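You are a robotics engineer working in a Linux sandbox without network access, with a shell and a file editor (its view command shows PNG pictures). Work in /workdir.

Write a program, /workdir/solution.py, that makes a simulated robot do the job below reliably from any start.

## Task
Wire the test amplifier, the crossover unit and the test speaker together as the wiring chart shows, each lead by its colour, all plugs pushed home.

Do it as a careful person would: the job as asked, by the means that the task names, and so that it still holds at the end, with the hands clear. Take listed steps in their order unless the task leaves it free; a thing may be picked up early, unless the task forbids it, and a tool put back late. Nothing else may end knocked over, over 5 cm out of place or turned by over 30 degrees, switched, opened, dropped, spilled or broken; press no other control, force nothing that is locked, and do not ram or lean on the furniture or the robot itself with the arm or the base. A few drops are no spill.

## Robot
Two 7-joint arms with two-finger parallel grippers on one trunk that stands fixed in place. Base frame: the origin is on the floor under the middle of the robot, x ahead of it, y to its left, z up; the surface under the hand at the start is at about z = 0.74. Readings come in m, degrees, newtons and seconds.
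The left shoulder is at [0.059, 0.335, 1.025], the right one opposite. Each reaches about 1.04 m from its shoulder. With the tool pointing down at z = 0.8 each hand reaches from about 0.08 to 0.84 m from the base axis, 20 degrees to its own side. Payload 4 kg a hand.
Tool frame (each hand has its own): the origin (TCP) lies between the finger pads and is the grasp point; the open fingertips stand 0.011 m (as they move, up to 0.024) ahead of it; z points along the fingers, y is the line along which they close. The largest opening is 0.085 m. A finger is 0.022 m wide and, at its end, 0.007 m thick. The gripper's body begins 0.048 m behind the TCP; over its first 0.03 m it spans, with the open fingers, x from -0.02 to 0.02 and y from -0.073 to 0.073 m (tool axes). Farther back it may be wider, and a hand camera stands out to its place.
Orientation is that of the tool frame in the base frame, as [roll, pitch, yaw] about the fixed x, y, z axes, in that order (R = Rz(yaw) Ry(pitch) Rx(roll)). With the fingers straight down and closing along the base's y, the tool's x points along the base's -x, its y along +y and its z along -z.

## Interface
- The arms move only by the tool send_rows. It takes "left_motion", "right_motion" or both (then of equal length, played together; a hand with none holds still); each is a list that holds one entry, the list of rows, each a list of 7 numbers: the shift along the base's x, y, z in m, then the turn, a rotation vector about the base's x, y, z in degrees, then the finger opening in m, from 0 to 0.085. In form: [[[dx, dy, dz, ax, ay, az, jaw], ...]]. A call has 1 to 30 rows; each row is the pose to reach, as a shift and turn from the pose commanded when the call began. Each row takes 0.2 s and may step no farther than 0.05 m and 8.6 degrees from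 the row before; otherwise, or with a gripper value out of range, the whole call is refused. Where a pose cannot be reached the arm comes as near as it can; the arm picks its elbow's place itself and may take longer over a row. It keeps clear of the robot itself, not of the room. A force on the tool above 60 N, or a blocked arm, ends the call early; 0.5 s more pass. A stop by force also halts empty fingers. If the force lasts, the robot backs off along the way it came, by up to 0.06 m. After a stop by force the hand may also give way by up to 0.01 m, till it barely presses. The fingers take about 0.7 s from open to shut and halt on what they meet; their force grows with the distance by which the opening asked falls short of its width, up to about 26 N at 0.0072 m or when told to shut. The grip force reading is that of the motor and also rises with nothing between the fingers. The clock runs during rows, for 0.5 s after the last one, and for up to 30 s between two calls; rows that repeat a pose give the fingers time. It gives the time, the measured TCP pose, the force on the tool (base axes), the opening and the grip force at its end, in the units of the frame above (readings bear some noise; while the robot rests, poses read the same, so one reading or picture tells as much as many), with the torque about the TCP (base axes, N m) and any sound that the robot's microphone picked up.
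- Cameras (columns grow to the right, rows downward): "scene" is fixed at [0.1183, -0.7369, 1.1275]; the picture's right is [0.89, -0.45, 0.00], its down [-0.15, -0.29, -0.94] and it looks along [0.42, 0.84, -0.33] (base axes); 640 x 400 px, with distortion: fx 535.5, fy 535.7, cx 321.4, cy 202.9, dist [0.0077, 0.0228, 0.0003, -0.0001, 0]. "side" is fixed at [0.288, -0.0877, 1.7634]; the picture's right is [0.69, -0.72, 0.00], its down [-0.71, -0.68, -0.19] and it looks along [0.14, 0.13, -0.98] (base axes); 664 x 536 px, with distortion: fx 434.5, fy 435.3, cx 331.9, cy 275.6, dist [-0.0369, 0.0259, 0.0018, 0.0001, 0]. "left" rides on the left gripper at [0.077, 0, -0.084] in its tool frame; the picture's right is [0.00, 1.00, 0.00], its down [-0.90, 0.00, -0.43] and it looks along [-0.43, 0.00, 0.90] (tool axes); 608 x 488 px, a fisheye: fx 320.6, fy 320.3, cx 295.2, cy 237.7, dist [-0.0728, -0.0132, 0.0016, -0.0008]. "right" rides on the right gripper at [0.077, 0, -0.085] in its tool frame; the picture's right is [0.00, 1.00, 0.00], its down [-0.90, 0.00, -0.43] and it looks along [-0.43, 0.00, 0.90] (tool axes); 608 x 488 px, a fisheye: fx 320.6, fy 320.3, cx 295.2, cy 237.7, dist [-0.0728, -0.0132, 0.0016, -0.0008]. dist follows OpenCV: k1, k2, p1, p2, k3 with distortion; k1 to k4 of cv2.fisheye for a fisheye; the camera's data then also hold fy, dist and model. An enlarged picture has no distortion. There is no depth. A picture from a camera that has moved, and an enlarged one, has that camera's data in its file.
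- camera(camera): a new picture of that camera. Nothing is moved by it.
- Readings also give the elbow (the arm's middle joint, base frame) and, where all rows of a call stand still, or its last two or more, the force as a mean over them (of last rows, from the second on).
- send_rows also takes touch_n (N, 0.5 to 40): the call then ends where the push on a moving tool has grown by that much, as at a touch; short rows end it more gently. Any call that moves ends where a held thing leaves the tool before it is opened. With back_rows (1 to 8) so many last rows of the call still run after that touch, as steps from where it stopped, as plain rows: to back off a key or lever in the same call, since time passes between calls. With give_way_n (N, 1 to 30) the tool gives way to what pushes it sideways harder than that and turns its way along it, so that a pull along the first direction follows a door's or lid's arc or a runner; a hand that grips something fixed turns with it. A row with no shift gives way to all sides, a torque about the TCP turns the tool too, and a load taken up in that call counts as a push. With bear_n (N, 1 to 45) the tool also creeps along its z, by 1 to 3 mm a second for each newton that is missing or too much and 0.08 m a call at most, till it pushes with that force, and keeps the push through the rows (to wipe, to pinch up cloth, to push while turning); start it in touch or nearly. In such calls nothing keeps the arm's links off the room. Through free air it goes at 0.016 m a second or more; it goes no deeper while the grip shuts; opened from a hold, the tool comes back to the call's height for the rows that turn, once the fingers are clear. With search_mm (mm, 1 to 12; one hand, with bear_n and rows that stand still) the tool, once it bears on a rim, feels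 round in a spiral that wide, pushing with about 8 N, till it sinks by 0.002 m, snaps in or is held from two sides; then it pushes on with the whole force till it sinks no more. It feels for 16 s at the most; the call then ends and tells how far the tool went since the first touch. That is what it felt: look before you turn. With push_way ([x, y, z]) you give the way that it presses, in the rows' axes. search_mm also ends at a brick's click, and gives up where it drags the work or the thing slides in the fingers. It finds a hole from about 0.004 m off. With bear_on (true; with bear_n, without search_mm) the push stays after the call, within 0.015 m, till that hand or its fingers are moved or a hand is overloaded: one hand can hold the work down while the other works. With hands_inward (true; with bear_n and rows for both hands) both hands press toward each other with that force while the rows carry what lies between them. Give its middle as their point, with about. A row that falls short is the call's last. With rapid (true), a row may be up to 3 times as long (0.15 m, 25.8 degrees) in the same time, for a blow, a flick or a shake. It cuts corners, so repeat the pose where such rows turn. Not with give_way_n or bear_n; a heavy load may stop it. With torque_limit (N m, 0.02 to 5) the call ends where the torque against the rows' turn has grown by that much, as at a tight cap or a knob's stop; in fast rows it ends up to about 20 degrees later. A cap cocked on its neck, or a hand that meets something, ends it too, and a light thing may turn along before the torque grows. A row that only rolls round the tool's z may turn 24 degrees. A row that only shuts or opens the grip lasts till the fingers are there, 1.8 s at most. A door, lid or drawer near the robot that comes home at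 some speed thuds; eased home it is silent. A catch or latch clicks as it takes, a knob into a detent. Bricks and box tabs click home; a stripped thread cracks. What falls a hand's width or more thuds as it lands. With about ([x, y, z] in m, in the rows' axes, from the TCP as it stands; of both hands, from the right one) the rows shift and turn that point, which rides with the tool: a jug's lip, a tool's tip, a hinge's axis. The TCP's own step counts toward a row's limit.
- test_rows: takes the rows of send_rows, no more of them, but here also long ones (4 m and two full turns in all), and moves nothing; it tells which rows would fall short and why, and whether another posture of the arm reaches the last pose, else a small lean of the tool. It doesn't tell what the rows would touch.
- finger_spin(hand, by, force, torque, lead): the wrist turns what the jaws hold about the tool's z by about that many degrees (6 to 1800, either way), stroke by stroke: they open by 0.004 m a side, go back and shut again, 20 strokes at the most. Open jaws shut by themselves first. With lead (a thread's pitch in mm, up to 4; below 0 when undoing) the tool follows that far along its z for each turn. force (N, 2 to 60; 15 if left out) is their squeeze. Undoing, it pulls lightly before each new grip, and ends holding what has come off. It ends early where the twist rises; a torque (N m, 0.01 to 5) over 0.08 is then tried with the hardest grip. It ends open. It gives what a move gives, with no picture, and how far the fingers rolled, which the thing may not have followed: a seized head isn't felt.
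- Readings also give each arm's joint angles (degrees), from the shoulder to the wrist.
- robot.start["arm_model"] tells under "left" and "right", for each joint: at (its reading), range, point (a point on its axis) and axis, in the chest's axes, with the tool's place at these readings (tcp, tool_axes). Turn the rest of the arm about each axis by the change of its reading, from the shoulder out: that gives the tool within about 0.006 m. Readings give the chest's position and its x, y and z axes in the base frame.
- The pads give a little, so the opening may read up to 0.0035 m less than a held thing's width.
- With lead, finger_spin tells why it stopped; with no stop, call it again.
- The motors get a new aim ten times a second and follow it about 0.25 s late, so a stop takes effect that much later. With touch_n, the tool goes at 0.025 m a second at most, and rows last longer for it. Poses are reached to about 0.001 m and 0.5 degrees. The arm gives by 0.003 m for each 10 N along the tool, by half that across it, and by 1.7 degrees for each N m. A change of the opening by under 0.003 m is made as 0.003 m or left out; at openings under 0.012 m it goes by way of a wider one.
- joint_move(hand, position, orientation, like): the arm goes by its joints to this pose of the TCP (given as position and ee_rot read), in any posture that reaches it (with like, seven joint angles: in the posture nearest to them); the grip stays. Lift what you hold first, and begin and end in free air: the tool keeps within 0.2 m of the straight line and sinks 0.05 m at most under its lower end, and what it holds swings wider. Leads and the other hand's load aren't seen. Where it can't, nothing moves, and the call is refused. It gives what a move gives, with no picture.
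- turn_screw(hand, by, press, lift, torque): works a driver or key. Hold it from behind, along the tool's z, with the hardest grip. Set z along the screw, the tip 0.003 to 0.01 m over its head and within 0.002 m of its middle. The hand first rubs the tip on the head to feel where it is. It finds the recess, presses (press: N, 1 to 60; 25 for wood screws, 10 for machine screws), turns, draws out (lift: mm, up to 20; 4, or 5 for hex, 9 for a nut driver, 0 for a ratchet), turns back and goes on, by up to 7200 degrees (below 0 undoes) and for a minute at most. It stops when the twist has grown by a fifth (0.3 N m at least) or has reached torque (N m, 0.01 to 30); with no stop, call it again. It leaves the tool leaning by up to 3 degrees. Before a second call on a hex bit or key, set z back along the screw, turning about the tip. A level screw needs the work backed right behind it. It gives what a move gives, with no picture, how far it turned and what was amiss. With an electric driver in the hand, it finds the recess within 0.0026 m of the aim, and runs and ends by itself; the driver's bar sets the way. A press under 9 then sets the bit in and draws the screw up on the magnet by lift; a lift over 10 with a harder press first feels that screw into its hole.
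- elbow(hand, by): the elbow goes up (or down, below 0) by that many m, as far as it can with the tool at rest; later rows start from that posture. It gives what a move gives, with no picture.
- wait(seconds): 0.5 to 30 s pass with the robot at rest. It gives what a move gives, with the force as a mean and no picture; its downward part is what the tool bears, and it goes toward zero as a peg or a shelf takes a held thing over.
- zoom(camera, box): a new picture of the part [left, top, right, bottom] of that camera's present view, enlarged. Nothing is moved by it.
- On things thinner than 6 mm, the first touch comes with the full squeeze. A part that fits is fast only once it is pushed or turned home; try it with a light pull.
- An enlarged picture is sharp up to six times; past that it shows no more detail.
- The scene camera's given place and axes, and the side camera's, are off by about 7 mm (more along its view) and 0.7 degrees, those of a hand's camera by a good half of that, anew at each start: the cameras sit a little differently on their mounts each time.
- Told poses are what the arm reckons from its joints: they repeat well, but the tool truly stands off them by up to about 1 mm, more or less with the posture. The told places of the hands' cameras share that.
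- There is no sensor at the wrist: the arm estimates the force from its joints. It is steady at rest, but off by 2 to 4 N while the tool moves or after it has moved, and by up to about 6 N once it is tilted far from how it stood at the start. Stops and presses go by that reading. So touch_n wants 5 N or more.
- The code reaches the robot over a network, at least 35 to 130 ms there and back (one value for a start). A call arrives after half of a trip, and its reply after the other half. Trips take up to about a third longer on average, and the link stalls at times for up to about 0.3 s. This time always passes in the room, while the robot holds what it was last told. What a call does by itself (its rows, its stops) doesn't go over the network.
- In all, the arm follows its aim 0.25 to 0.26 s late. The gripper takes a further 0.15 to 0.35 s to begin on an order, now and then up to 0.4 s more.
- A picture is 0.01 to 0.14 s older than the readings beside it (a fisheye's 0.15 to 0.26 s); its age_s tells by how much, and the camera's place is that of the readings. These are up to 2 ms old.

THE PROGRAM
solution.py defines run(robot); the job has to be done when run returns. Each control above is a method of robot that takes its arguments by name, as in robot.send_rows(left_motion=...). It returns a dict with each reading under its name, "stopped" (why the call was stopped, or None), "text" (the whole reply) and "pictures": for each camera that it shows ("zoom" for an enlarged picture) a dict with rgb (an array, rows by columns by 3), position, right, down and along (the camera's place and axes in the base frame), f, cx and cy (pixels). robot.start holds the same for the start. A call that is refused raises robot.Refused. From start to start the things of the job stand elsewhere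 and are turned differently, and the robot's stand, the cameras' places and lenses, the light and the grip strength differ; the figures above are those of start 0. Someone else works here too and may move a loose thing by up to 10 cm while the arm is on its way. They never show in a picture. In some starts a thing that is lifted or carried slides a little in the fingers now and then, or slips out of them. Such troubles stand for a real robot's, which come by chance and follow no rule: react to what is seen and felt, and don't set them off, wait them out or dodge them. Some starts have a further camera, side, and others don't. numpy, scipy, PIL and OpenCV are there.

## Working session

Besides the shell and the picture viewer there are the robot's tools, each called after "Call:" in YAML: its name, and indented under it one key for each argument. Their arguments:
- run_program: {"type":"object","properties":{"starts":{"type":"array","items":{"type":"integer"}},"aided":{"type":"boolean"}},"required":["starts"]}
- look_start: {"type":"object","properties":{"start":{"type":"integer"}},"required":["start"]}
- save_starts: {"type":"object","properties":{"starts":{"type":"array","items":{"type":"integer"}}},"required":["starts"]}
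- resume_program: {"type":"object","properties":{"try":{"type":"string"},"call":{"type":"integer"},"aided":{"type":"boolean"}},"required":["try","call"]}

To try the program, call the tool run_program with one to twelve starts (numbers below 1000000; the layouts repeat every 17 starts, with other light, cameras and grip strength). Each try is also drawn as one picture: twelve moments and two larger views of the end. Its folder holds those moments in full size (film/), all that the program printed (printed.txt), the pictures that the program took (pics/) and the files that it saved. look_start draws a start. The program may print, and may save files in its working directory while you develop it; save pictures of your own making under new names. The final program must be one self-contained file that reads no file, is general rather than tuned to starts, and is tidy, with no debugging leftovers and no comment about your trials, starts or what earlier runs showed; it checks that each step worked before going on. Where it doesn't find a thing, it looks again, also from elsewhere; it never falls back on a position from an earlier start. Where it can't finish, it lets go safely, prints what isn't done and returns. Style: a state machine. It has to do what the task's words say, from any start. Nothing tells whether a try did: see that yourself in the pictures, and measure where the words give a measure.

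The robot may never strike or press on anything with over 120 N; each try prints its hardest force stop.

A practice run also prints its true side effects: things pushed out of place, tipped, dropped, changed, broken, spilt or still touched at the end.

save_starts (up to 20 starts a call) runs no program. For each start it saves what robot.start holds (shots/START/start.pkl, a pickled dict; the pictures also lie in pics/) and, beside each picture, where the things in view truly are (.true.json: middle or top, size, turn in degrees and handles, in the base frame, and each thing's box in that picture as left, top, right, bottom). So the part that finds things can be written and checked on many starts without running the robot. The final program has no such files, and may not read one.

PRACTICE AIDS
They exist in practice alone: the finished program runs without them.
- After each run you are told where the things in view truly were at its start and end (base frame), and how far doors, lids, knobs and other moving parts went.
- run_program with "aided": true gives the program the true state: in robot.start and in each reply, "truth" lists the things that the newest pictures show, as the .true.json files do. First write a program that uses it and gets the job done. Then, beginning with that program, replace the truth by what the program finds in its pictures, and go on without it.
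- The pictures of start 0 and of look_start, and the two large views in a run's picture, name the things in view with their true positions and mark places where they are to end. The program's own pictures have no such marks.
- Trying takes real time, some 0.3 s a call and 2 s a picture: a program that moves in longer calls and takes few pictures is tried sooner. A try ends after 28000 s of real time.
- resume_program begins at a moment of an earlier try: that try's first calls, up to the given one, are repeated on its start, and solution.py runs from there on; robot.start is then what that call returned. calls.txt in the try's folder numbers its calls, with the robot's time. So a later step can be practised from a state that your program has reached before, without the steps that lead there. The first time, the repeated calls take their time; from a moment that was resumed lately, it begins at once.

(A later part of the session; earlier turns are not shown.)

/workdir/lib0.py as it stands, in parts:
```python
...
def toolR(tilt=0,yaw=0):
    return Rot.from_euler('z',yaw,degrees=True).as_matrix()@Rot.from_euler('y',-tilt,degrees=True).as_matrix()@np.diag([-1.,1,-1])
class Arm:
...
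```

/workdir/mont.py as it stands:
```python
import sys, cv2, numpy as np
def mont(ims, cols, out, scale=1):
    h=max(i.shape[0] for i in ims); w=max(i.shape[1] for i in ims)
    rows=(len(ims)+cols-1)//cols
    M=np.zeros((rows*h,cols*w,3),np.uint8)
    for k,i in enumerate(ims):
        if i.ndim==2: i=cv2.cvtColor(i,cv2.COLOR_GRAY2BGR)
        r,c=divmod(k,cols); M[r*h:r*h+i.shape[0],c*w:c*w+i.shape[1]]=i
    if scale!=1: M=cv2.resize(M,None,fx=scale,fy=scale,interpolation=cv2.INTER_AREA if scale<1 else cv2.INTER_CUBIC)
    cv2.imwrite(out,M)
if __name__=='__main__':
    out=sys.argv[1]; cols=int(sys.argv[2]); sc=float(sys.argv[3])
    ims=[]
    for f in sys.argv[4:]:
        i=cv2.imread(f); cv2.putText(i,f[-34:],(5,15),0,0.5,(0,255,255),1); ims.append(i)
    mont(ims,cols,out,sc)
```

Call:
run_program:
  starts: [0]
  aided: true

```text
start 0: the program ran to its end; ended at 37 s after 42 calls; force stops 0; side effects: none; picture: runs/004_start0/film.png
truly, at the start (base frame, m): black lead middle [0.408, 0.124, 0.743]; black plug middle [0.528, 0.165, 0.747], turned -83.0 degrees; black plug middle [0.535, 0.117, 0.747], turned -83.0 degrees; red lead middle [0.433, 0.249, 0.743]; red plug middle [0.543, 0.313, 0.747], turned -71.0 degrees; red plug middle [0.559, 0.268, 0.747], turned -71.0 degrees; blue lead middle [0.357, -0.217, 0.743]; blue plug middle [0.482, -0.235, 0.747], turned -109.0 degrees; blue plug middle [0.467, -0.28, 0.747], turned -109.0 degrees; green lead middle [0.438, 0.03, 0.743]; green plug middle [0.561, 0.06, 0.747], turned -88.0 degrees; green plug middle [0.563, 0.012, 0.747], turned -88.0 degrees; yellow lead middle [0.329, -0.056, 0.743]; yellow plug middle [0.455, -0.045, 0.747], turned -96.0 degrees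; yellow plug middle [0.45, -0.093, 0.747], turned -96.0 degrees; test speaker middle [0.685, -0.25, 0.786], turned -90.0 degrees
truly, at the end (base frame, m): black lead middle [0.408, 0.124, 0.743]; black plug middle [0.528, 0.165, 0.747], turned -83.0 degrees; black plug middle [0.535, 0.117, 0.747], turned -83.0 degrees; red lead middle [0.433, 0.249, 0.743]; red plug middle [0.543, 0.313, 0.747], turned -71.0 degrees; red plug middle [0.559, 0.268, 0.747], turned -71.0 degrees; blue lead middle [0.455, -0.214, 0.752]; blue plug middle [0.598, -0.23, 0.782], turned -90.0 degrees; blue plug middle [0.504, -0.327, 0.747], turned -132.0 degrees; green lead middle [0.438, 0.03, 0.743]; green plug middle [0.561, 0.06, 0.747], turned -88.0 degrees; green plug middle [0.563, 0.012, 0.747], turned -88.0 degrees; yellow lead middle [0.329, -0.056, 0.743]; yellow plug middle [0.455, -0.045, 0.747], turned -96.0 degrees; yellow plug middle [0.45, -0.093, 0.747], turned -96.0 degrees; test speaker middle [0.685, -0.25, 0.786], turned -90.0 degrees
 18.7 [] 1.43
1.0]] [0.32, -0.1, 0.17]
go right [ 0.5857 -0.2293  0.801 ] -> [0.5821, -0.2295, 0.8017] [-179.8, 14.8, 179.9] F [-8.6, -2.1, 4.7] w 0.0137 25.7 None t 19.8 [] 1.17
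1.0]] [0.13, -0.06, 0.14]
go right [ 0.5877 -0.2293  0.801 ] -> [0.5829, -0.2297, 0.802] [-179.8, 14.6, 179.9] F [-13.1, -2.7, 5.2] w 0.0137 25.6 None t 21.1 [] 1.58
1.0]] [0.19, -0.23, 0.14]
go right [ 0.5897 -0.2293  0.801 ] -> [0.5838, -0.2297, 0.8018] [-179.8, 14.5, 179.9] F [-14.3, -2.5, 5.5] w 0.0137 25.6 None t 22.2 [] 1.22
1.0]] [0.12, -0.22, 0.14]
go right [ 0.5917 -0.2293  0.801 ] -> [0.5879, -0.2297, 0.8017] [-179.9, 14.7, 179.8] F [-8.4, -2.2, 6.7] w 0.0137 26.1 None t 23.4 [] 1.8
1.0]]
heard: snap [0.19, 0.18, 0.21]
go right [ 0.5937 -0.2293  0.801 ] -> [0.588, -0.2297, 0.8018] [-179.8, 14.6, 179.9] F [-12.5, -2.3, 8.3] w 0.0137 25.9 None t 24.5 [] 1.51
1.0]] [0.19, 0.19, 0.23]
go right [ 0.5957 -0.2293  0.801 ] -> [0.5881, -0.2297, 0.8019] [-179.7, 14.3, 179.9] F [-16.6, -2.5, 9.5] w 0.0137 26.4 None t 25.7 [] 1.37
1.0]] [0.18, 0.2, 0.22]
go right [ 0.5977 -0.2293  0.801 ] -> [0.5882, -0.2297, 0.8018] [-179.7, 14.2, 179.9] F [-18.8, -3.1, 10.1] w 0.0137 25.8 None t 26.8 [] 1.64
1.0]] [0.16, 0.26, 0.21]
go right [ 0.5997 -0.2293  0.801 ] -> [0.5884, -0.2297, 0.8017] [-179.6, 13.9, 180.0] F [-22.9, -4.0, 12.2] w 0.0137 25.6 None t 28.1 [] 1.33
1.0]] [0.19, 0.29, 0.2]
go right [ 0.6017 -0.2293  0.801 ] -> [0.5884, -0.2299, 0.8016] [-179.6, 13.6, 180.0] F [-25.7, -3.4, 13.2] w 0.0137 25.7 None t 29.2 [] 1.43
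1.0]] [0.2, 0.34, 0.21]
go right [ 0.5884 -0.2299  0.8016] -> [0.5879, -0.23, 0.8011] [180.0, 14.7, 179.9] F [-1.5, -0.3, 1.2] w 0.0137 25.6 None t 30.4 [] 1.76
go right [ 0.5874 -0.2299  0.8016] -> [0.588, -0.2295, 0.801] [180.0, 14.8, 179.9] F [1.7, -0.5, -0.8] w 0.0137 25.8 None t 31.6 [] 1.09
go right [ 0.5864 -0.2299  0.8016] -> [0.588, -0.2296, 0.8009] [180.0, 14.8, 179.9] F [2.7, 0.4, -1.3] w 0.0137 26.2 None t 32.7 [] 1.04
go right [ 0.5854 -0.2299  0.8016] -> [0.588, -0.2296, 0.8009] [180.0, 14.9, 179.9] F [4.5, 0.0, -2.0] w 0.0137 26.2 None t 33.8 [] 1.02
go right [ 0.5884 -0.2299  0.8016] -> [0.588, -0.2296, 0.801] [180.0, 14.8, 179.9] F [-0.1, -0.2, -0.3] w 0.0137 25.8 None t 35.0 [] 1.03
go right [ 0.5884 -0.2299  0.8016] -> [0.5881, -0.2295, 0.8013] [180.0, 14.8, 179.9] F [-0.3, 1.2, 2.7] w 0.03 0.0 None t 36.1 [] 1.25
go right [ 0.5784 -0.2299  0.8616] -> [0.5781, -0.2296, 0.8619] [-179.9, 15.1, 180.0] F [0.1, -0.2, 1.2] w 0.03 0.1 None t 37.1 [] 0.49
```

```bash
cd /workdir; head -30 runs/004_start0/printed.txt; python3 mont.py view/a.png 4 0.78 $(ls runs/004_start0/pics/*.png | grep -v 000_)
```

```text
go right [ 0.4727 -0.2318  0.8068] -> [0.4726, -0.232, 0.8073] [180.0, 15.1, 161.1] F [-1.6, -1.5, 0.9] w 0.0319 0.0 None t 2.6 [] 1.49
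go right [ 0.4727 -0.2318  0.7668] -> [0.4722, -0.2319, 0.767] [180.0, 15.1, 161.1] F [0.7, -0.1, 1.0] w 0.0319 0.0 None t 4.4 [] 0.86
go right [ 0.4727 -0.2318  0.7668] -> [0.4721, -0.2319, 0.7669] [180.0, 15.1, 161.1] F [0.7, -0.2, 0.9] w 0.0137 25.5 None t 5.9 [] 1.02
go right [ 0.4727 -0.2318  0.7998] -> [0.472, -0.232, 0.7998] [180.0, 15.1, 161.1] F [-0.3, -0.6, 0.8] w 0.0137 25.4 None t 7.2 [] 1.94
go right [ 0.5657 -0.2293  0.801 ] -> [0.5659, -0.2293, 0.801] [180.0, 14.9, 179.9] F [0.8, 0.1, 0.1] w 0.0137 26.0 None t 9.2 [] 2.84
go right [ 0.5697 -0.2293  0.801 ] -> [0.5697, -0.2293, 0.8012] [180.0, 14.9, 179.9] F [-0.7, -1.4, 1.6] w 0.0137 25.6 None t 10.4 [] 2.05
 [0.31, -0.07, 0.04]
go right [ 0.5717 -0.2293  0.801 ] -> [0.5711, -0.2297, 0.8004] [180.0, 14.9, 179.9] F [-0.8, -0.6, 3.0] w 0.0137 25.8 None t 11.6 [] 1.68
 [0.16, -0.02, 0.15]
go right [ 0.5737 -0.2293  0.801 ] -> [0.5729, -0.2295, 0.8016] [-179.9, 15.0, 179.8] F [-1.5, -2.4, 1.9] w 0.0137 25.8 None t 12.8 [] 1.36
1.0]] [0.12, 0.07, 0.09]
go right [ 0.5757 -0.2293  0.801 ] -> [0.5743, -0.2298, 0.8015] [-179.9, 14.9, 179.8] F [-4.9, -3.2, 5.0] w 0.0137 25.8 None t 14.0 [] 1.22
1.0]] [0.18, 0.02, 0.13]
go right [ 0.5777 -0.2293  0.801 ] -> [0.5763, -0.2297, 0.8017] [-179.9, 14.9, 179.8] F [-6.1, -1.7, 4.8] w 0.0137 25.5 None t 15.1 [] 1.27
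1.0]] [0.04, -0.01, 0.0]
go right [ 0.5797 -0.2293  0.801 ] -> [0.5772, -0.2295, 0.8016] [-179.9, 14.8, 179.8] F [-7.0, -2.6, 5.4] w 0.0137 25.6 None t 16.4 [] 1.36
1.0]] [0.22, -0.02, 0.01]
go right [ 0.5817 -0.2293  0.801 ] -> [0.5807, -0.2297, 0.8017] [-179.9, 15.0, 179.8] F [-2.9, -3.2, 2.7] w 0.0137 25.6 None t 17.5 [] 1.35
1.0]] [0.32, -0.04, 0.14]
go right [ 0.5837 -0.2293  0.801 ] -> [0.5811, -0.2297, 0.8018] [-179.9, 14.9, 179.9] F [-5.7, -2.7, 3.7] w 0.0137 25.7 None t 18.7 [] 1.43
1.0]] [0.32, -0.1, 0.17]
go right [ 0.5857 -0.2293  0.801 ] -> [0.5821, -0.2295, 0.8017] [-179.8, 14.8, 179.9] F [-8.6, -2.1, 4.7] w 0.0137 25.7 None t 19.8 [] 1.17
1.0]] [0.13, -0.06, 0.14]
go right [ 0.5877 -0.2293  0.801 ] -> [0.5829, -0.2297, 0.802] [-179.8, 14.6, 179.9] F [-13.1, -2.7, 5.2] w 0.0137 25.6 None t 21.1 [] 1.58
1.0]] [0.19, -0.23, 0.14]
go right [ 0.5897 -0.2293  0.801 ] -> [0.5838, -0.2297, 0.8018] [-179.8, 14.5, 179.9] F [-14.3, -2.5, 5.5] w 0.0137 25.6 None t 22.2 [] 1.22
1.0]] [0.12, -0.22, 0.14]
go right [ 0.5917 -0.2293  0.801 ] -> [0.5879, -0.2297, 0.8017] [-179.9, 14.7, 179.8] F [-8.4, -2.2, 6.7] w 0.0137 26.1 None t 23.4 [] 1.8
1.0]]
heard: snap [0.19, 0.18, 0.21]
```

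View /workdir/view/a.png

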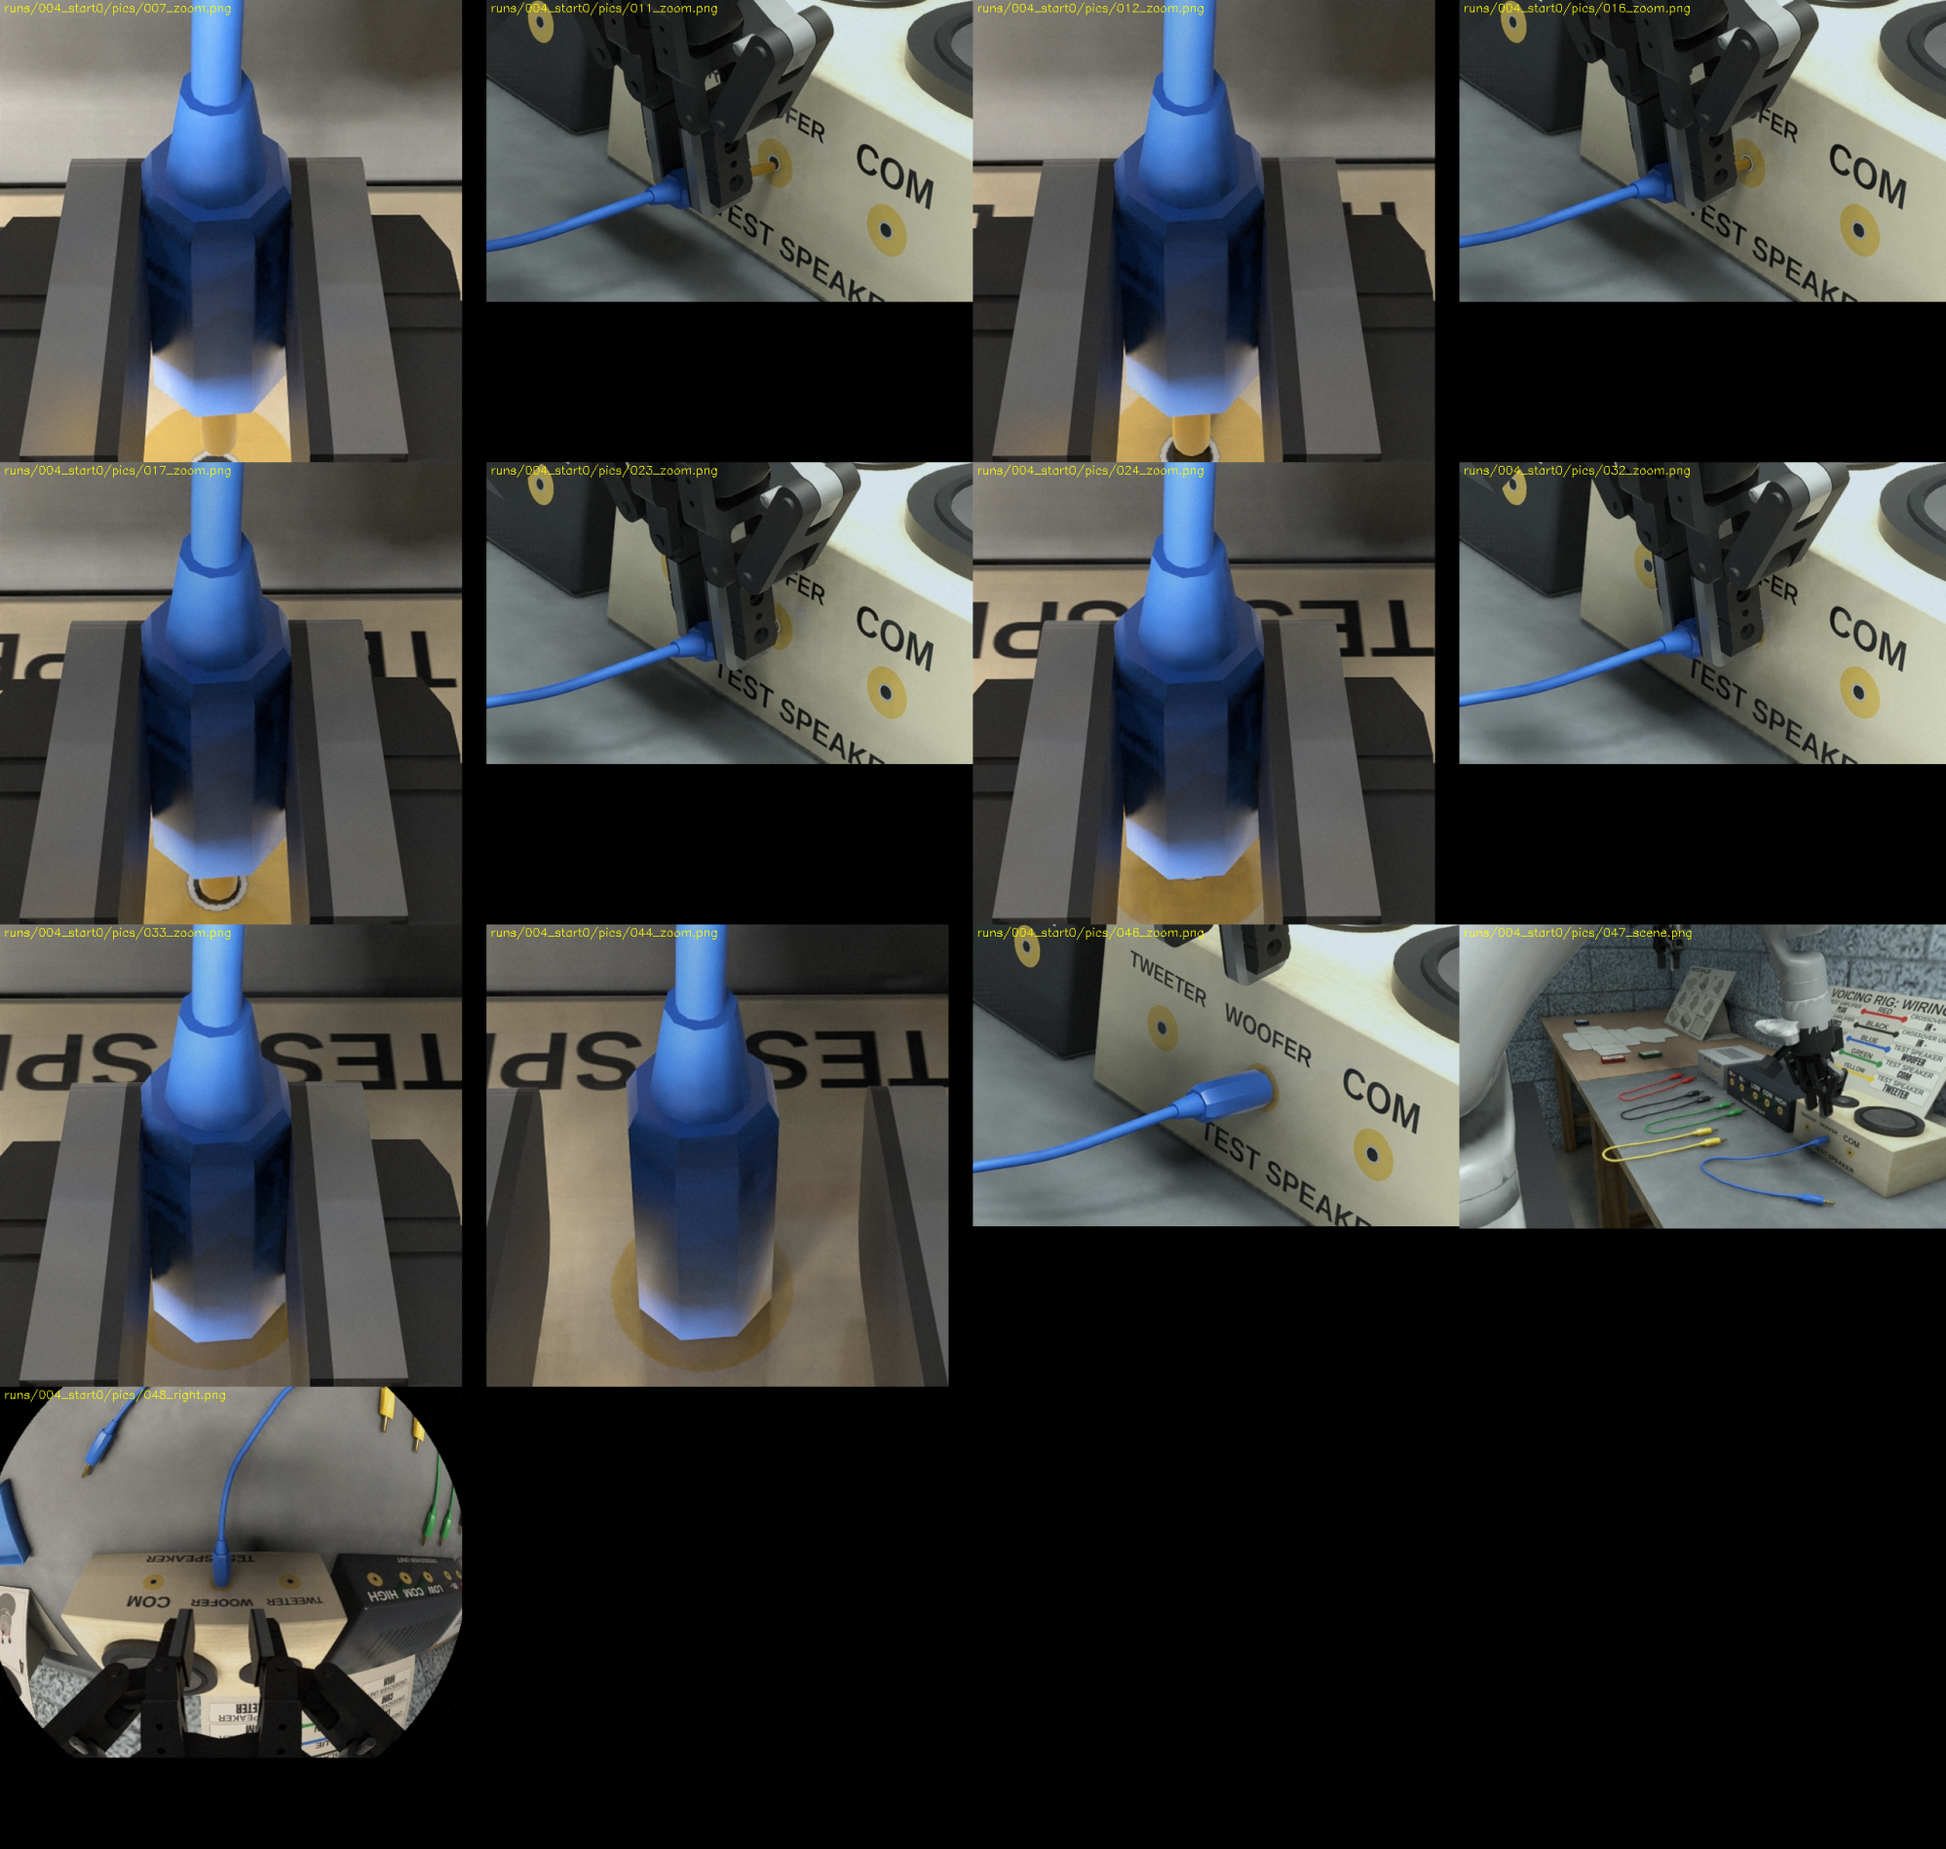

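```bash
cd /workdir; cat > ex4.py <<'E'
def both(robot,A,B,pa,Ra,pb,Rb):
    out={}
    n=1
    for X,p,R in((A,pa,Ra),(B,pb,Rb)):
        d=np.array(p)-X.p; rv=Rot.from_matrix(R@X.R.T).as_rotvec(degrees=True)
        n=max(n,int(np.ceil(max(np.linalg.norm(d)/0.04,np.linalg.norm(rv)/7))))
    for X,p,R in((A,pa,Ra),(B,pb,Rb)):
        d=np.array(p)-X.p; rv=Rot.from_matrix(R@X.R.T).as_rotvec(degrees=True)
        rows=[[float(x) for x in (*(d*k/n),*(rv*k/n),0.085)] for k in range(1,n+1)]
        out[X.h+'_motion']=[rows+[rows[-1]]*2]; X.p=np.array(p);X.R=R
    o=robot.send_rows(**out)
    print(o['t'],o['stopped'],[(np.round(np.array(o[X.h+'_position'])-X.p,4),o[X.h+'_joint angles']) for X in(A,B)])
def aim(target,dist,tilt,yaw,roll):
    R=toolR(tilt,yaw); ax=R@np.array([-0.43,0,0.9]); R=Rot.from_rotvec(ax/np.linalg.norm(ax)*np.radians(roll)).as_matrix()@R
    d=R@np.array([-np.sin(np.radians(20)),0,np.cos(np.radians(20))])
    return np.array(target)-dist*d-R@np.array([0.077,0,-0.084]),R
def run(robot):
    A=Arm(robot,'left');B=Arm(robot,'right');log=[]
    def shots():
        for h in('left','right'):
            o=robot.camera(camera=h); log.append((h,{k:o[k] for k in (h+'_position',h+'_ee_rot','truth')},o['pictures'][h]))
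    both(robot,A,B,[0.42,0.2,0.95],toolR(35,0),[0.42,-0.2,0.95],toolR(35,0)); shots()
    box=[t for l in log for t in l[1]['truth'] if t['name'] in('test speaker','test amplifier','crossover unit')][0]
    off={'test speaker':-0.25,'test amplifier':0.245,'crossover unit':0.015}[box['name']]
    yaw=np.radians(box['yaw']+90); n=np.array([np.cos(yaw),np.sin(yaw),0]); l=np.array([-n[1],n[0],0])
    c=np.array(box['centre'])-0.075*n-off*l; c[2]=0.782
    print(c,yaw)
    for dist,tilt,yaw,roll in[(0.24,40,0,0),(0.26,35,-35,0),(0.26,15,0,25),(0.26,30,20,-25),(0.30,5,0,0)]:
        pa,Ra=aim(c+0.17*l,dist,tilt,yaw,roll);pb,Rb=aim(c-0.17*l,dist,tilt,-yaw,-roll)
        print(pa,pb)
        both(robot,A,B,pa,Ra,pb,Rb); shots()
    for dy in (0.2,):
        both(robot,A,B,c+dy*l-0.06*n+[0,0,0.13],toolR(0,0),c-dy*l-0.06*n+[0,0,0.13],toolR(0,0)); shots()
    pickle.dump(log,open('log.pkl','wb'))
E
(cat lib0.py cam.py ex4.py) > solution.py
```

```text
(no output)
```

Call:
run_program:
  starts: [0,11,12,13,5,16]
  aided: true

```text
start 0: the program crashed; ended at 3 s after 2 calls; force stops 0; side effects: none; picture: runs/005_start0/film.png
truly, at the start (base frame, m): black lead middle [0.408, 0.124, 0.743]; black plug middle [0.528, 0.165, 0.747], turned -83.0 degrees; black plug middle [0.535, 0.117, 0.747], turned -83.0 degrees; red lead middle [0.433, 0.249, 0.743]; red plug middle [0.543, 0.313, 0.747], turned -71.0 degrees; red plug middle [0.559, 0.268, 0.747], turned -71.0 degrees; blue lead middle [0.357, -0.217, 0.743]; blue plug middle [0.482, -0.235, 0.747], turned -109.0 degrees; blue plug middle [0.467, -0.28, 0.747], turned -109.0 degrees; green lead middle [0.438, 0.03, 0.743]; green plug middle [0.561, 0.06, 0.747], turned -88.0 degrees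; green plug middle [0.563, 0.012, 0.747], turned -88.0 degrees; yellow lead middle [0.329, -0.056, 0.743]; yellow plug middle [0.455, -0.045, 0.747], turned -96.0 degrees; yellow plug middle [0.45, -0.093, 0.747], turned -96.0 degrees; test speaker middle [0.685, -0.25, 0.786], turned -90.0 degrees
truly, at the end (base frame, m): black lead middle [0.408, 0.124, 0.743]; black plug middle [0.528, 0.165, 0.747], turned -83.0 degrees; black plug middle [0.535, 0.117, 0.747], turned -83.0 degrees; red lead middle [0.433, 0.249, 0.743]; red plug middle [0.543, 0.313, 0.747], turned -71.0 degrees; red plug middle [0.559, 0.268, 0.747], turned -71.0 degrees; blue lead middle [0.357, -0.217, 0.743]; blue plug middle [0.482, -0.235, 0.747], turned -109.0 degrees; blue plug middle [0.467, -0.28, 0.747], turned -109.0 degrees; green lead middle [0.438, 0.03, 0.743]; green plug middle [0.561, 0.06, 0.747], turned -88.0 degrees; green plug middle [0.563, 0.012, 0.747], turned -88.0 degrees; yellow lead middle [0.329, -0.056, 0.743]; yellow plug middle [0.455, -0.045, 0.747], turned -96.0 degrees; yellow plug middle [0.45, -0.093, 0.747], turned -96.0 degrees; test speaker middle [0.685, -0.25, 0.786], turned -90.0 degrees
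2.9 None [(array([ 0.0001, -0.0002,  0.0006]), [5.9, 4.6, -31.2, 136.0, 66.3, 24.7, 85.4]), (array([0.    , 0.0003, 0.    ]), [3.0, 4.9, -34.1, 136.2, 67.5, 24.7, 84.2])]
Traceback (most recent call last):
  File "solution.py", line 81, in run
    both(robot,A,B,[0.42,0.2,0.95],toolR(35,0),[0.42,-0.2,0.95],toolR(35,0)); shots()
                                                                              ~~~~~^^
  File "solution.py", line 80, in shots
    o=robot.camera(camera=h); log.append((h,{k:o[k] for k in (h+'_position',h+'_ee_rot','truth')},o['pictures'][h]))
                                               ~^^^
KeyError: 'left_position'

start 11: the program crashed; ended at 3 s after 2 calls; force stops 0; side effects: none; picture: runs/005_start11/film.png
truly, at the start (base frame, m): black lead middle [0.49, 0.206, 0.746]; black plug middle [0.617, 0.231, 0.747], turned -86.0 degrees; black plug middle [0.608, 0.212, 0.747], turned -79.0 degrees; red lead middle [0.447, 0.361, 0.743]; red plug middle [0.574, 0.354, 0.747], turned -104.0 degrees; red plug middle [0.562, 0.307, 0.747], turned -104.0 degrees; blue lead middle [0.438, -0.127, 0.743]; blue plug middle [0.556, -0.081, 0.747], turned -80.0 degrees; blue plug middle [0.565, -0.128, 0.747], turned -80.0 degrees; green lead middle [0.502, 0.177, 0.744]; green plug middle [0.622, 0.138, 0.747], turned -120.0 degrees; green plug middle [0.601, 0.098, 0.747], turned -119.0 degrees; yellow lead middle [0.465, 0.008, 0.743]; yellow plug middle [0.59, 0.024, 0.747], turned -93.0 degrees; yellow plug middle [0.587, -0.023, 0.747], turned -93.0 degrees; test amplifier middle [0.762, 0.344, 0.777], turned -90.0 degrees
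truly, at the end (base frame, m): black lead middle [0.49, 0.206, 0.746]; black plug middle [0.617, 0.231, 0.747], turned -86.0 degrees; black plug middle [0.608, 0.212, 0.747], turned -79.0 degrees; red lead middle [0.447, 0.361, 0.743]; red plug middle [0.574, 0.354, 0.747], turned -104.0 degrees; red plug middle [0.562, 0.307, 0.747], turned -104.0 degrees; blue lead middle [0.438, -0.127, 0.743]; blue plug middle [0.556, -0.081, 0.747], turned -80.0 degrees; blue plug middle [0.565, -0.128, 0.747], turned -80.0 degrees; green lead middle [0.502, 0.177, 0.744]; green plug middle [0.622, 0.138, 0.747], turned -120.0 degrees; green plug middle [0.601, 0.098, 0.747], turned -119.0 degrees; yellow lead middle [0.465, 0.008, 0.743]; yellow plug middle [0.59, 0.024, 0.747], turned -93.0 degrees; yellow plug middle [0.587, -0.023, 0.747], turned -93.0 degrees; black thumb nut middle [0.45, -0.38, 0.748], turned 90.0 degrees
3.0 None [(array([0.    , 0.0001, 0.0003]), [14.4, 4.0, -21.8, 136.3, 64.8, 23.4, 86.9]), (array([ 0.0003, -0.0004,  0.    ]), [25.3, 3.5, -10.4, 136.6, 64.1, 22.6, 87.4])]
Traceback (most recent call last):
  File "solution.py", line 81, in run
    both(robot,A,B,[0.42,0.2,0.95],toolR(35,0),[0.42,-0.2,0.95],toolR(35,0)); shots()
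                                                                              ~~~~~^^
  File "solution.py", line 80, in shots
    o=robot.camera(camera=h); log.append((h,{k:o[k] for k in (h+'_position',h+'_ee_rot','truth')},o['pictures'][h]))
                                               ~^^^
KeyError: 'left_position'

start 12: the program crashed; ended at 3 s after 2 calls; force stops 0; side effects: none; picture: runs/005_start12/film.png
truly, at the start (base frame, m): black lead middle [0.493, 0.234, 0.745]; black plug middle [0.61, 0.247, 0.748], turned 104.0 degrees; black plug middle [0.612, 0.196, 0.747], turned 69.0 degrees; red lead middle [0.529, 0.407, 0.743]; red plug middle [0.655, 0.394, 0.747], turned -107.0 degrees; red plug middle [0.641, 0.348, 0.747], turned -107.0 degrees; blue lead middle [0.498, -0.195, 0.743]; blue plug middle [0.62, -0.184, 0.747], turned -100.0 degrees; blue plug middle [0.624, -0.232, 0.747], turned -95.0 degrees; green lead middle [0.483, 0.136, 0.743]; green plug middle [0.607, 0.117, 0.747], turned -110.0 degrees; green plug middle [0.593, 0.072, 0.747], turned -107.0 degrees; yellow lead middle [0.499, -0.091, 0.745]; yellow plug middle [0.617, -0.074, 0.748], turned 104.0 degrees; yellow plug middle [0.62, -0.119, 0.747], turned 74.0 degrees; test amplifier middle [0.785, 0.295, 0.777], turned -90.0 degrees
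truly, at the end (base frame, m): black lead middle [0.493, 0.234, 0.745]; black plug middle [0.61, 0.247, 0.748], turned 104.0 degrees; black plug middle [0.612, 0.196, 0.747], turned 69.0 degrees; red lead middle [0.529, 0.407, 0.743]; red plug middle [0.655, 0.394, 0.747], turned -107.0 degrees; red plug middle [0.641, 0.348, 0.747], turned -107.0 degrees; blue lead middle [0.498, -0.195, 0.743]; blue plug middle [0.62, -0.184, 0.747], turned -100.0 degrees; blue plug middle [0.624, -0.232, 0.747], turned -95.0 degrees; green lead middle [0.483, 0.136, 0.743]; green plug middle [0.607, 0.117, 0.747], turned -110.0 degrees; green plug middle [0.593, 0.072, 0.747], turned -107.0 degrees; yellow lead middle [0.499, -0.091, 0.745]; yellow plug middle [0.617, -0.074, 0.748], turned 104.0 degrees; yellow plug middle [0.62, -0.119, 0.747], turned 74.0 degrees; black thumb nut middle [0.45, -0.43, 0.748], turned 90.0 degrees
3.1 None [(array([ 0.0004, -0.0002,  0.0004]), [113.2, 19.1, 97.3, 138.7, -35.2, 12.2, -168.5]), (array([-0.0004,  0.    ,  0.0003]), [2.0, 4.8, -34.9, 136.3, 67.4, 24.4, 84.6])]
Traceback (most recent call last):
  File "solution.py", line 81, in run
    both(robot,A,B,[0.42,0.2,0.95],toolR(35,0),[0.42,-0.2,0.95],toolR(35,0)); shots()
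                                                                              ~~~~~^^
  File "solution.py", line 80, in shots
    o=robot.camera(camera=h); log.append((h,{k:o[k] for k in (h+'_position',h+'_ee_rot','truth')},o['pictures'][h]))
                                               ~^^^
KeyError: 'left_position'

start 13: the program crashed; ended at 3 s after 2 calls; force stops 0; side effects: none; picture: runs/005_start13/film.png
truly, at the start (base frame, m): black lead middle [0.36, 0.164, 0.743]; black plug middle [0.482, 0.196, 0.747], turned -87.0 degrees; black plug middle [0.485, 0.148, 0.747], turned -87.0 degrees; red lead middle [0.303, 0.26, 0.743]; red plug middle [0.423, 0.301, 0.747], turned -82.0 degrees; red plug middle [0.43, 0.254, 0.747], turned -82.0 degrees; blue lead middle [0.294, -0.224, 0.743]; blue plug middle [0.42, -0.231, 0.747], turned -104.0 degrees; blue plug middle [0.409, -0.278, 0.747], turned -104.0 degrees; green lead middle [0.336, 0.005, 0.743]; green plug middle [0.447, 0.067, 0.747], turned -72.0 degrees; green plug middle [0.462, 0.021, 0.747], turned -72.0 degrees; yellow lead middle [0.36, -0.146, 0.743]; yellow plug middle [0.473, -0.088, 0.747], turned -74.0 degrees; yellow plug middle [0.486, -0.134, 0.747], turned -74.0 degrees; test speaker middle [0.62, -0.257, 0.786], turned -87.0 degrees
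truly, at the end (base frame, m): black lead middle [0.36, 0.164, 0.743]; black plug middle [0.482, 0.196, 0.747], turned -87.0 degrees; black plug middle [0.485, 0.148, 0.747], turned -87.0 degrees; red lead middle [0.303, 0.26, 0.743]; red plug middle [0.423, 0.301, 0.747], turned -82.0 degrees; red plug middle [0.43, 0.254, 0.747], turned -82.0 degrees; blue lead middle [0.294, -0.224, 0.743]; blue plug middle [0.42, -0.231, 0.747], turned -104.0 degrees; blue plug middle [0.409, -0.278, 0.747], turned -104.0 degrees; green lead middle [0.336, 0.005, 0.743]; green plug middle [0.447, 0.067, 0.747], turned -72.0 degrees; green plug middle [0.462, 0.021, 0.747], turned -72.0 degrees; yellow lead middle [0.36, -0.146, 0.743]; yellow plug middle [0.473, -0.088, 0.747], turned -74.0 degrees; yellow plug middle [0.486, -0.134, 0.747], turned -74.0 degrees; test speaker middle [0.62, -0.257, 0.786], turned -87.0 degrees
2.5 None [(array([0.0003, 0.0002, 0.0001]), [-28.8, 13.0, -72.1, 135.2, 74.3, 35.1, 78.2]), (array([ 0.0002, -0.0006, -0.0002]), [-24.5, 10.5, -65.9, 135.5, 73.3, 32.1, 79.3])]
Traceback (most recent call last):
  File "solution.py", line 81, in run
    both(robot,A,B,[0.42,0.2,0.95],toolR(35,0),[0.42,-0.2,0.95],toolR(35,0)); shots()
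                                                                              ~~~~~^^
  File "solution.py", line 80, in shots
    o=robot.camera(camera=h); log.append((h,{k:o[k] for k in (h+'_position',h+'_ee_rot','truth')},o['pictures'][h]))
                                               ~^^^
KeyError: 'left_position'

start 5: the program crashed; ended at 3 s after 2 calls; force stops 0; side effects: none; picture: runs/005_start5/film.png
truly, at the start (base frame, m): black lead middle [0.416, 0.001, 0.744]; black plug middle [0.531, 0.071, 0.747], turned -68.0 degrees; black plug middle [0.533, 0.019, 0.747], turned -65.0 degrees; red lead middle [0.37, 0.221, 0.743]; red plug middle [0.497, 0.217, 0.747], turned -103.0 degrees; red plug middle [0.487, 0.17, 0.747], turned -103.0 degrees; blue lead middle [0.425, -0.439, 0.743]; blue plug middle [0.537, -0.381, 0.747], turned -74.0 degrees; blue plug middle [0.551, -0.427, 0.747], turned -74.0 degrees; green lead middle [0.386, -0.067, 0.744]; green plug middle [0.496, -0.03, 0.747], turned -88.0 degrees; green plug middle [0.521, -0.07, 0.747], turned -85.0 degrees; yellow lead middle [0.43, -0.177, 0.743]; yellow plug middle [0.548, -0.132, 0.747], turned -81.0 degrees; yellow plug middle [0.556, -0.18, 0.747], turned -81.0 degrees; test speaker middle [0.679, -0.35, 0.786], turned -93.0 degrees
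truly, at the end (base frame, m): black lead middle [0.416, 0.001, 0.744]; black plug middle [0.531, 0.071, 0.747], turned -68.0 degrees; black plug middle [0.533, 0.019, 0.747], turned -65.0 degrees; red lead middle [0.37, 0.221, 0.743]; red plug middle [0.497, 0.217, 0.747], turned -103.0 degrees; red plug middle [0.487, 0.17, 0.747], turned -103.0 degrees; blue lead middle [0.425, -0.439, 0.743]; blue plug middle [0.537, -0.381, 0.747], turned -74.0 degrees; blue plug middle [0.551, -0.427, 0.747], turned -74.0 degrees; green lead middle [0.386, -0.067, 0.744]; green plug middle [0.496, -0.03, 0.747], turned -88.0 degrees; green plug middle [0.521, -0.07, 0.747], turned -85.0 degrees; yellow lead middle [0.43, -0.177, 0.743]; yellow plug middle [0.548, -0.132, 0.747], turned -81.0 degrees; yellow plug middle [0.556, -0.18, 0.747], turned -81.0 degrees; test amplifier middle [0.665, 0.147, 0.777], turned -85.0 degrees
2.8 None [(array([0.0002, 0.    , 0.    ]), [1.6, 5.1, -35.7, 135.8, 66.5, 25.2, 85.1]), (array([-0.0005, -0.0001,  0.    ]), [-23.9, 10.1, -65.2, 135.6, 73.2, 31.7, 78.9])]
Traceback (most recent call last):
  File "solution.py", line 81, in run
    both(robot,A,B,[0.42,0.2,0.95],toolR(35,0),[0.42,-0.2,0.95],toolR(35,0)); shots()
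                                                                              ~~~~~^^
  File "solution.py", line 80, in shots
    o=robot.camera(camera=h); log.append((h,{k:o[k] for k in (h+'_position',h+'_ee_rot','truth')},o['pictures'][h]))
                                               ~^^^
KeyError: 'left_position'

start 16: the program crashed; ended at 3 s after 2 calls; force stops 0; side effects: none; picture: runs/005_start16/film.png
truly, at the start (base frame, m): black lead middle [0.459, 0.041, 0.743]; black plug middle [0.582, 0.07, 0.747], turned -88.0 degrees; black plug middle [0.584, 0.022, 0.747], turned -88.0 degrees; red lead middle [0.44, 0.239, 0.743]; red plug middle [0.566, 0.232, 0.747], turned -104.0 degrees; red plug middle [0.555, 0.185, 0.747], turned -104.0 degrees; blue lead middle [0.386, -0.219, 0.744]; blue plug middle [0.501, -0.247, 0.747], turned -119.0 degrees; blue plug middle [0.503, -0.277, 0.747], turned -107.0 degrees; green lead middle [0.44, -0.066, 0.743]; green plug middle [0.566, -0.054, 0.747], turned -95.0 degrees; green plug middle [0.562, -0.101, 0.747], turned -95.0 degrees; yellow lead middle [0.476, -0.24, 0.743]; yellow plug middle [0.597, -0.201, 0.747], turned -83.0 degrees; yellow plug middle [0.602, -0.249, 0.747], turned -83.0 degrees; test speaker middle [0.734, -0.301, 0.786], turned -91.0 degrees
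truly, at the end (base frame, m): black lead middle [0.459, 0.041, 0.743]; black plug middle [0.582, 0.07, 0.747], turned -88.0 degrees; black plug middle [0.584, 0.022, 0.747], turned -88.0 degrees; red lead middle [0.44, 0.239, 0.743]; red plug middle [0.566, 0.232, 0.747], turned -104.0 degrees; red plug middle [0.555, 0.185, 0.747], turned -104.0 degrees; blue lead middle [0.386, -0.219, 0.744]; blue plug middle [0.501, -0.247, 0.747], turned -119.0 degrees; blue plug middle [0.503, -0.277, 0.747], turned -107.0 degrees; green lead middle [0.44, -0.066, 0.743]; green plug middle [0.566, -0.054, 0.747], turned -95.0 degrees; green plug middle [0.562, -0.101, 0.747], turned -95.0 degrees; yellow lead middle [0.476, -0.24, 0.743]; yellow plug middle [0.597, -0.201, 0.747], turned -83.0 degrees; yellow plug middle [0.602, -0.249, 0.747], turned -83.0 degrees; test amplifier middle [0.717, 0.201, 0.777], turned -86.0 degrees
2.9 None [(array([ 0.0004, -0.0001,  0.0001]), [13.0, 4.2, -23.3, 136.0, 64.4, 23.8, 87.1]), (array([ 0.0002, -0.0001,  0.0001]), [-28.3, 12.6, -71.4, 135.4, 74.8, 34.7, 77.8])]
Traceback (most recent call last):
  File "solution.py", line 81, in run
    both(robot,A,B,[0.42,0.2,0.95],toolR(35,0),[0.42,-0.2,0.95],toolR(35,0)); shots()
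                                                                              ~~~~~^^
  File "solution.py", line 80, in shots
    o=robot.camera(camera=h); log.append((h,{k:o[k] for k in (h+'_position',h+'_ee_rot','truth')},o['pictures'][h]))
                                               ~^^^
KeyError: 'left_position'
```

```bash
cd /workdir; python3 - <<'E'
s=open('ex4.py').read()
s=s.replace("    print(o['t'],o['stopped'],[(np.round(np.array(o[X.h+'_position'])-X.p,4),o[X.h+'_joint angles']) for X in(A,B)])","    A.o=o\n    print(o['t'],o['stopped'],[(np.round(np.array(o[X.h+'_position'])-X.p,4),o[X.h+'_joint angles']) for X in(A,B)],file=LOG,flush=True)")
s=s.replace("{k:o[k] for k in (h+'_position',h+'_ee_rot','truth')}","dict(A.o,truth=o['truth'])")
s=s.replace("[0.42,0.2,0.95],toolR(35,0),[0.42,-0.2,0.95],toolR(35,0)","[0.46,0.2,0.93],toolR(25,0),[0.46,-0.2,0.93],toolR(25,0)")
s=s.replace("[(0.24,40,0,0),(0.26,35,-35,0),(0.26,15,0,25),(0.26,30,20,-25),(0.30,5,0,0)]","[(0.21,35,0,0),(0.23,30,-35,0),(0.24,20,0,25),(0.24,28,20,-25),(0.26,8,0,0)]")
s=s.replace("print(pa,pb)","print(pa,pb,file=LOG)").replace("print(c,yaw)","print(c,yaw,file=LOG)")
s="LOG=open('log.txt','w')\n"+s
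open('ex4.py','w').write(s)
E
(cat lib0.py cam.py ex4.py) > solution.py
```

```text
(no output)
```

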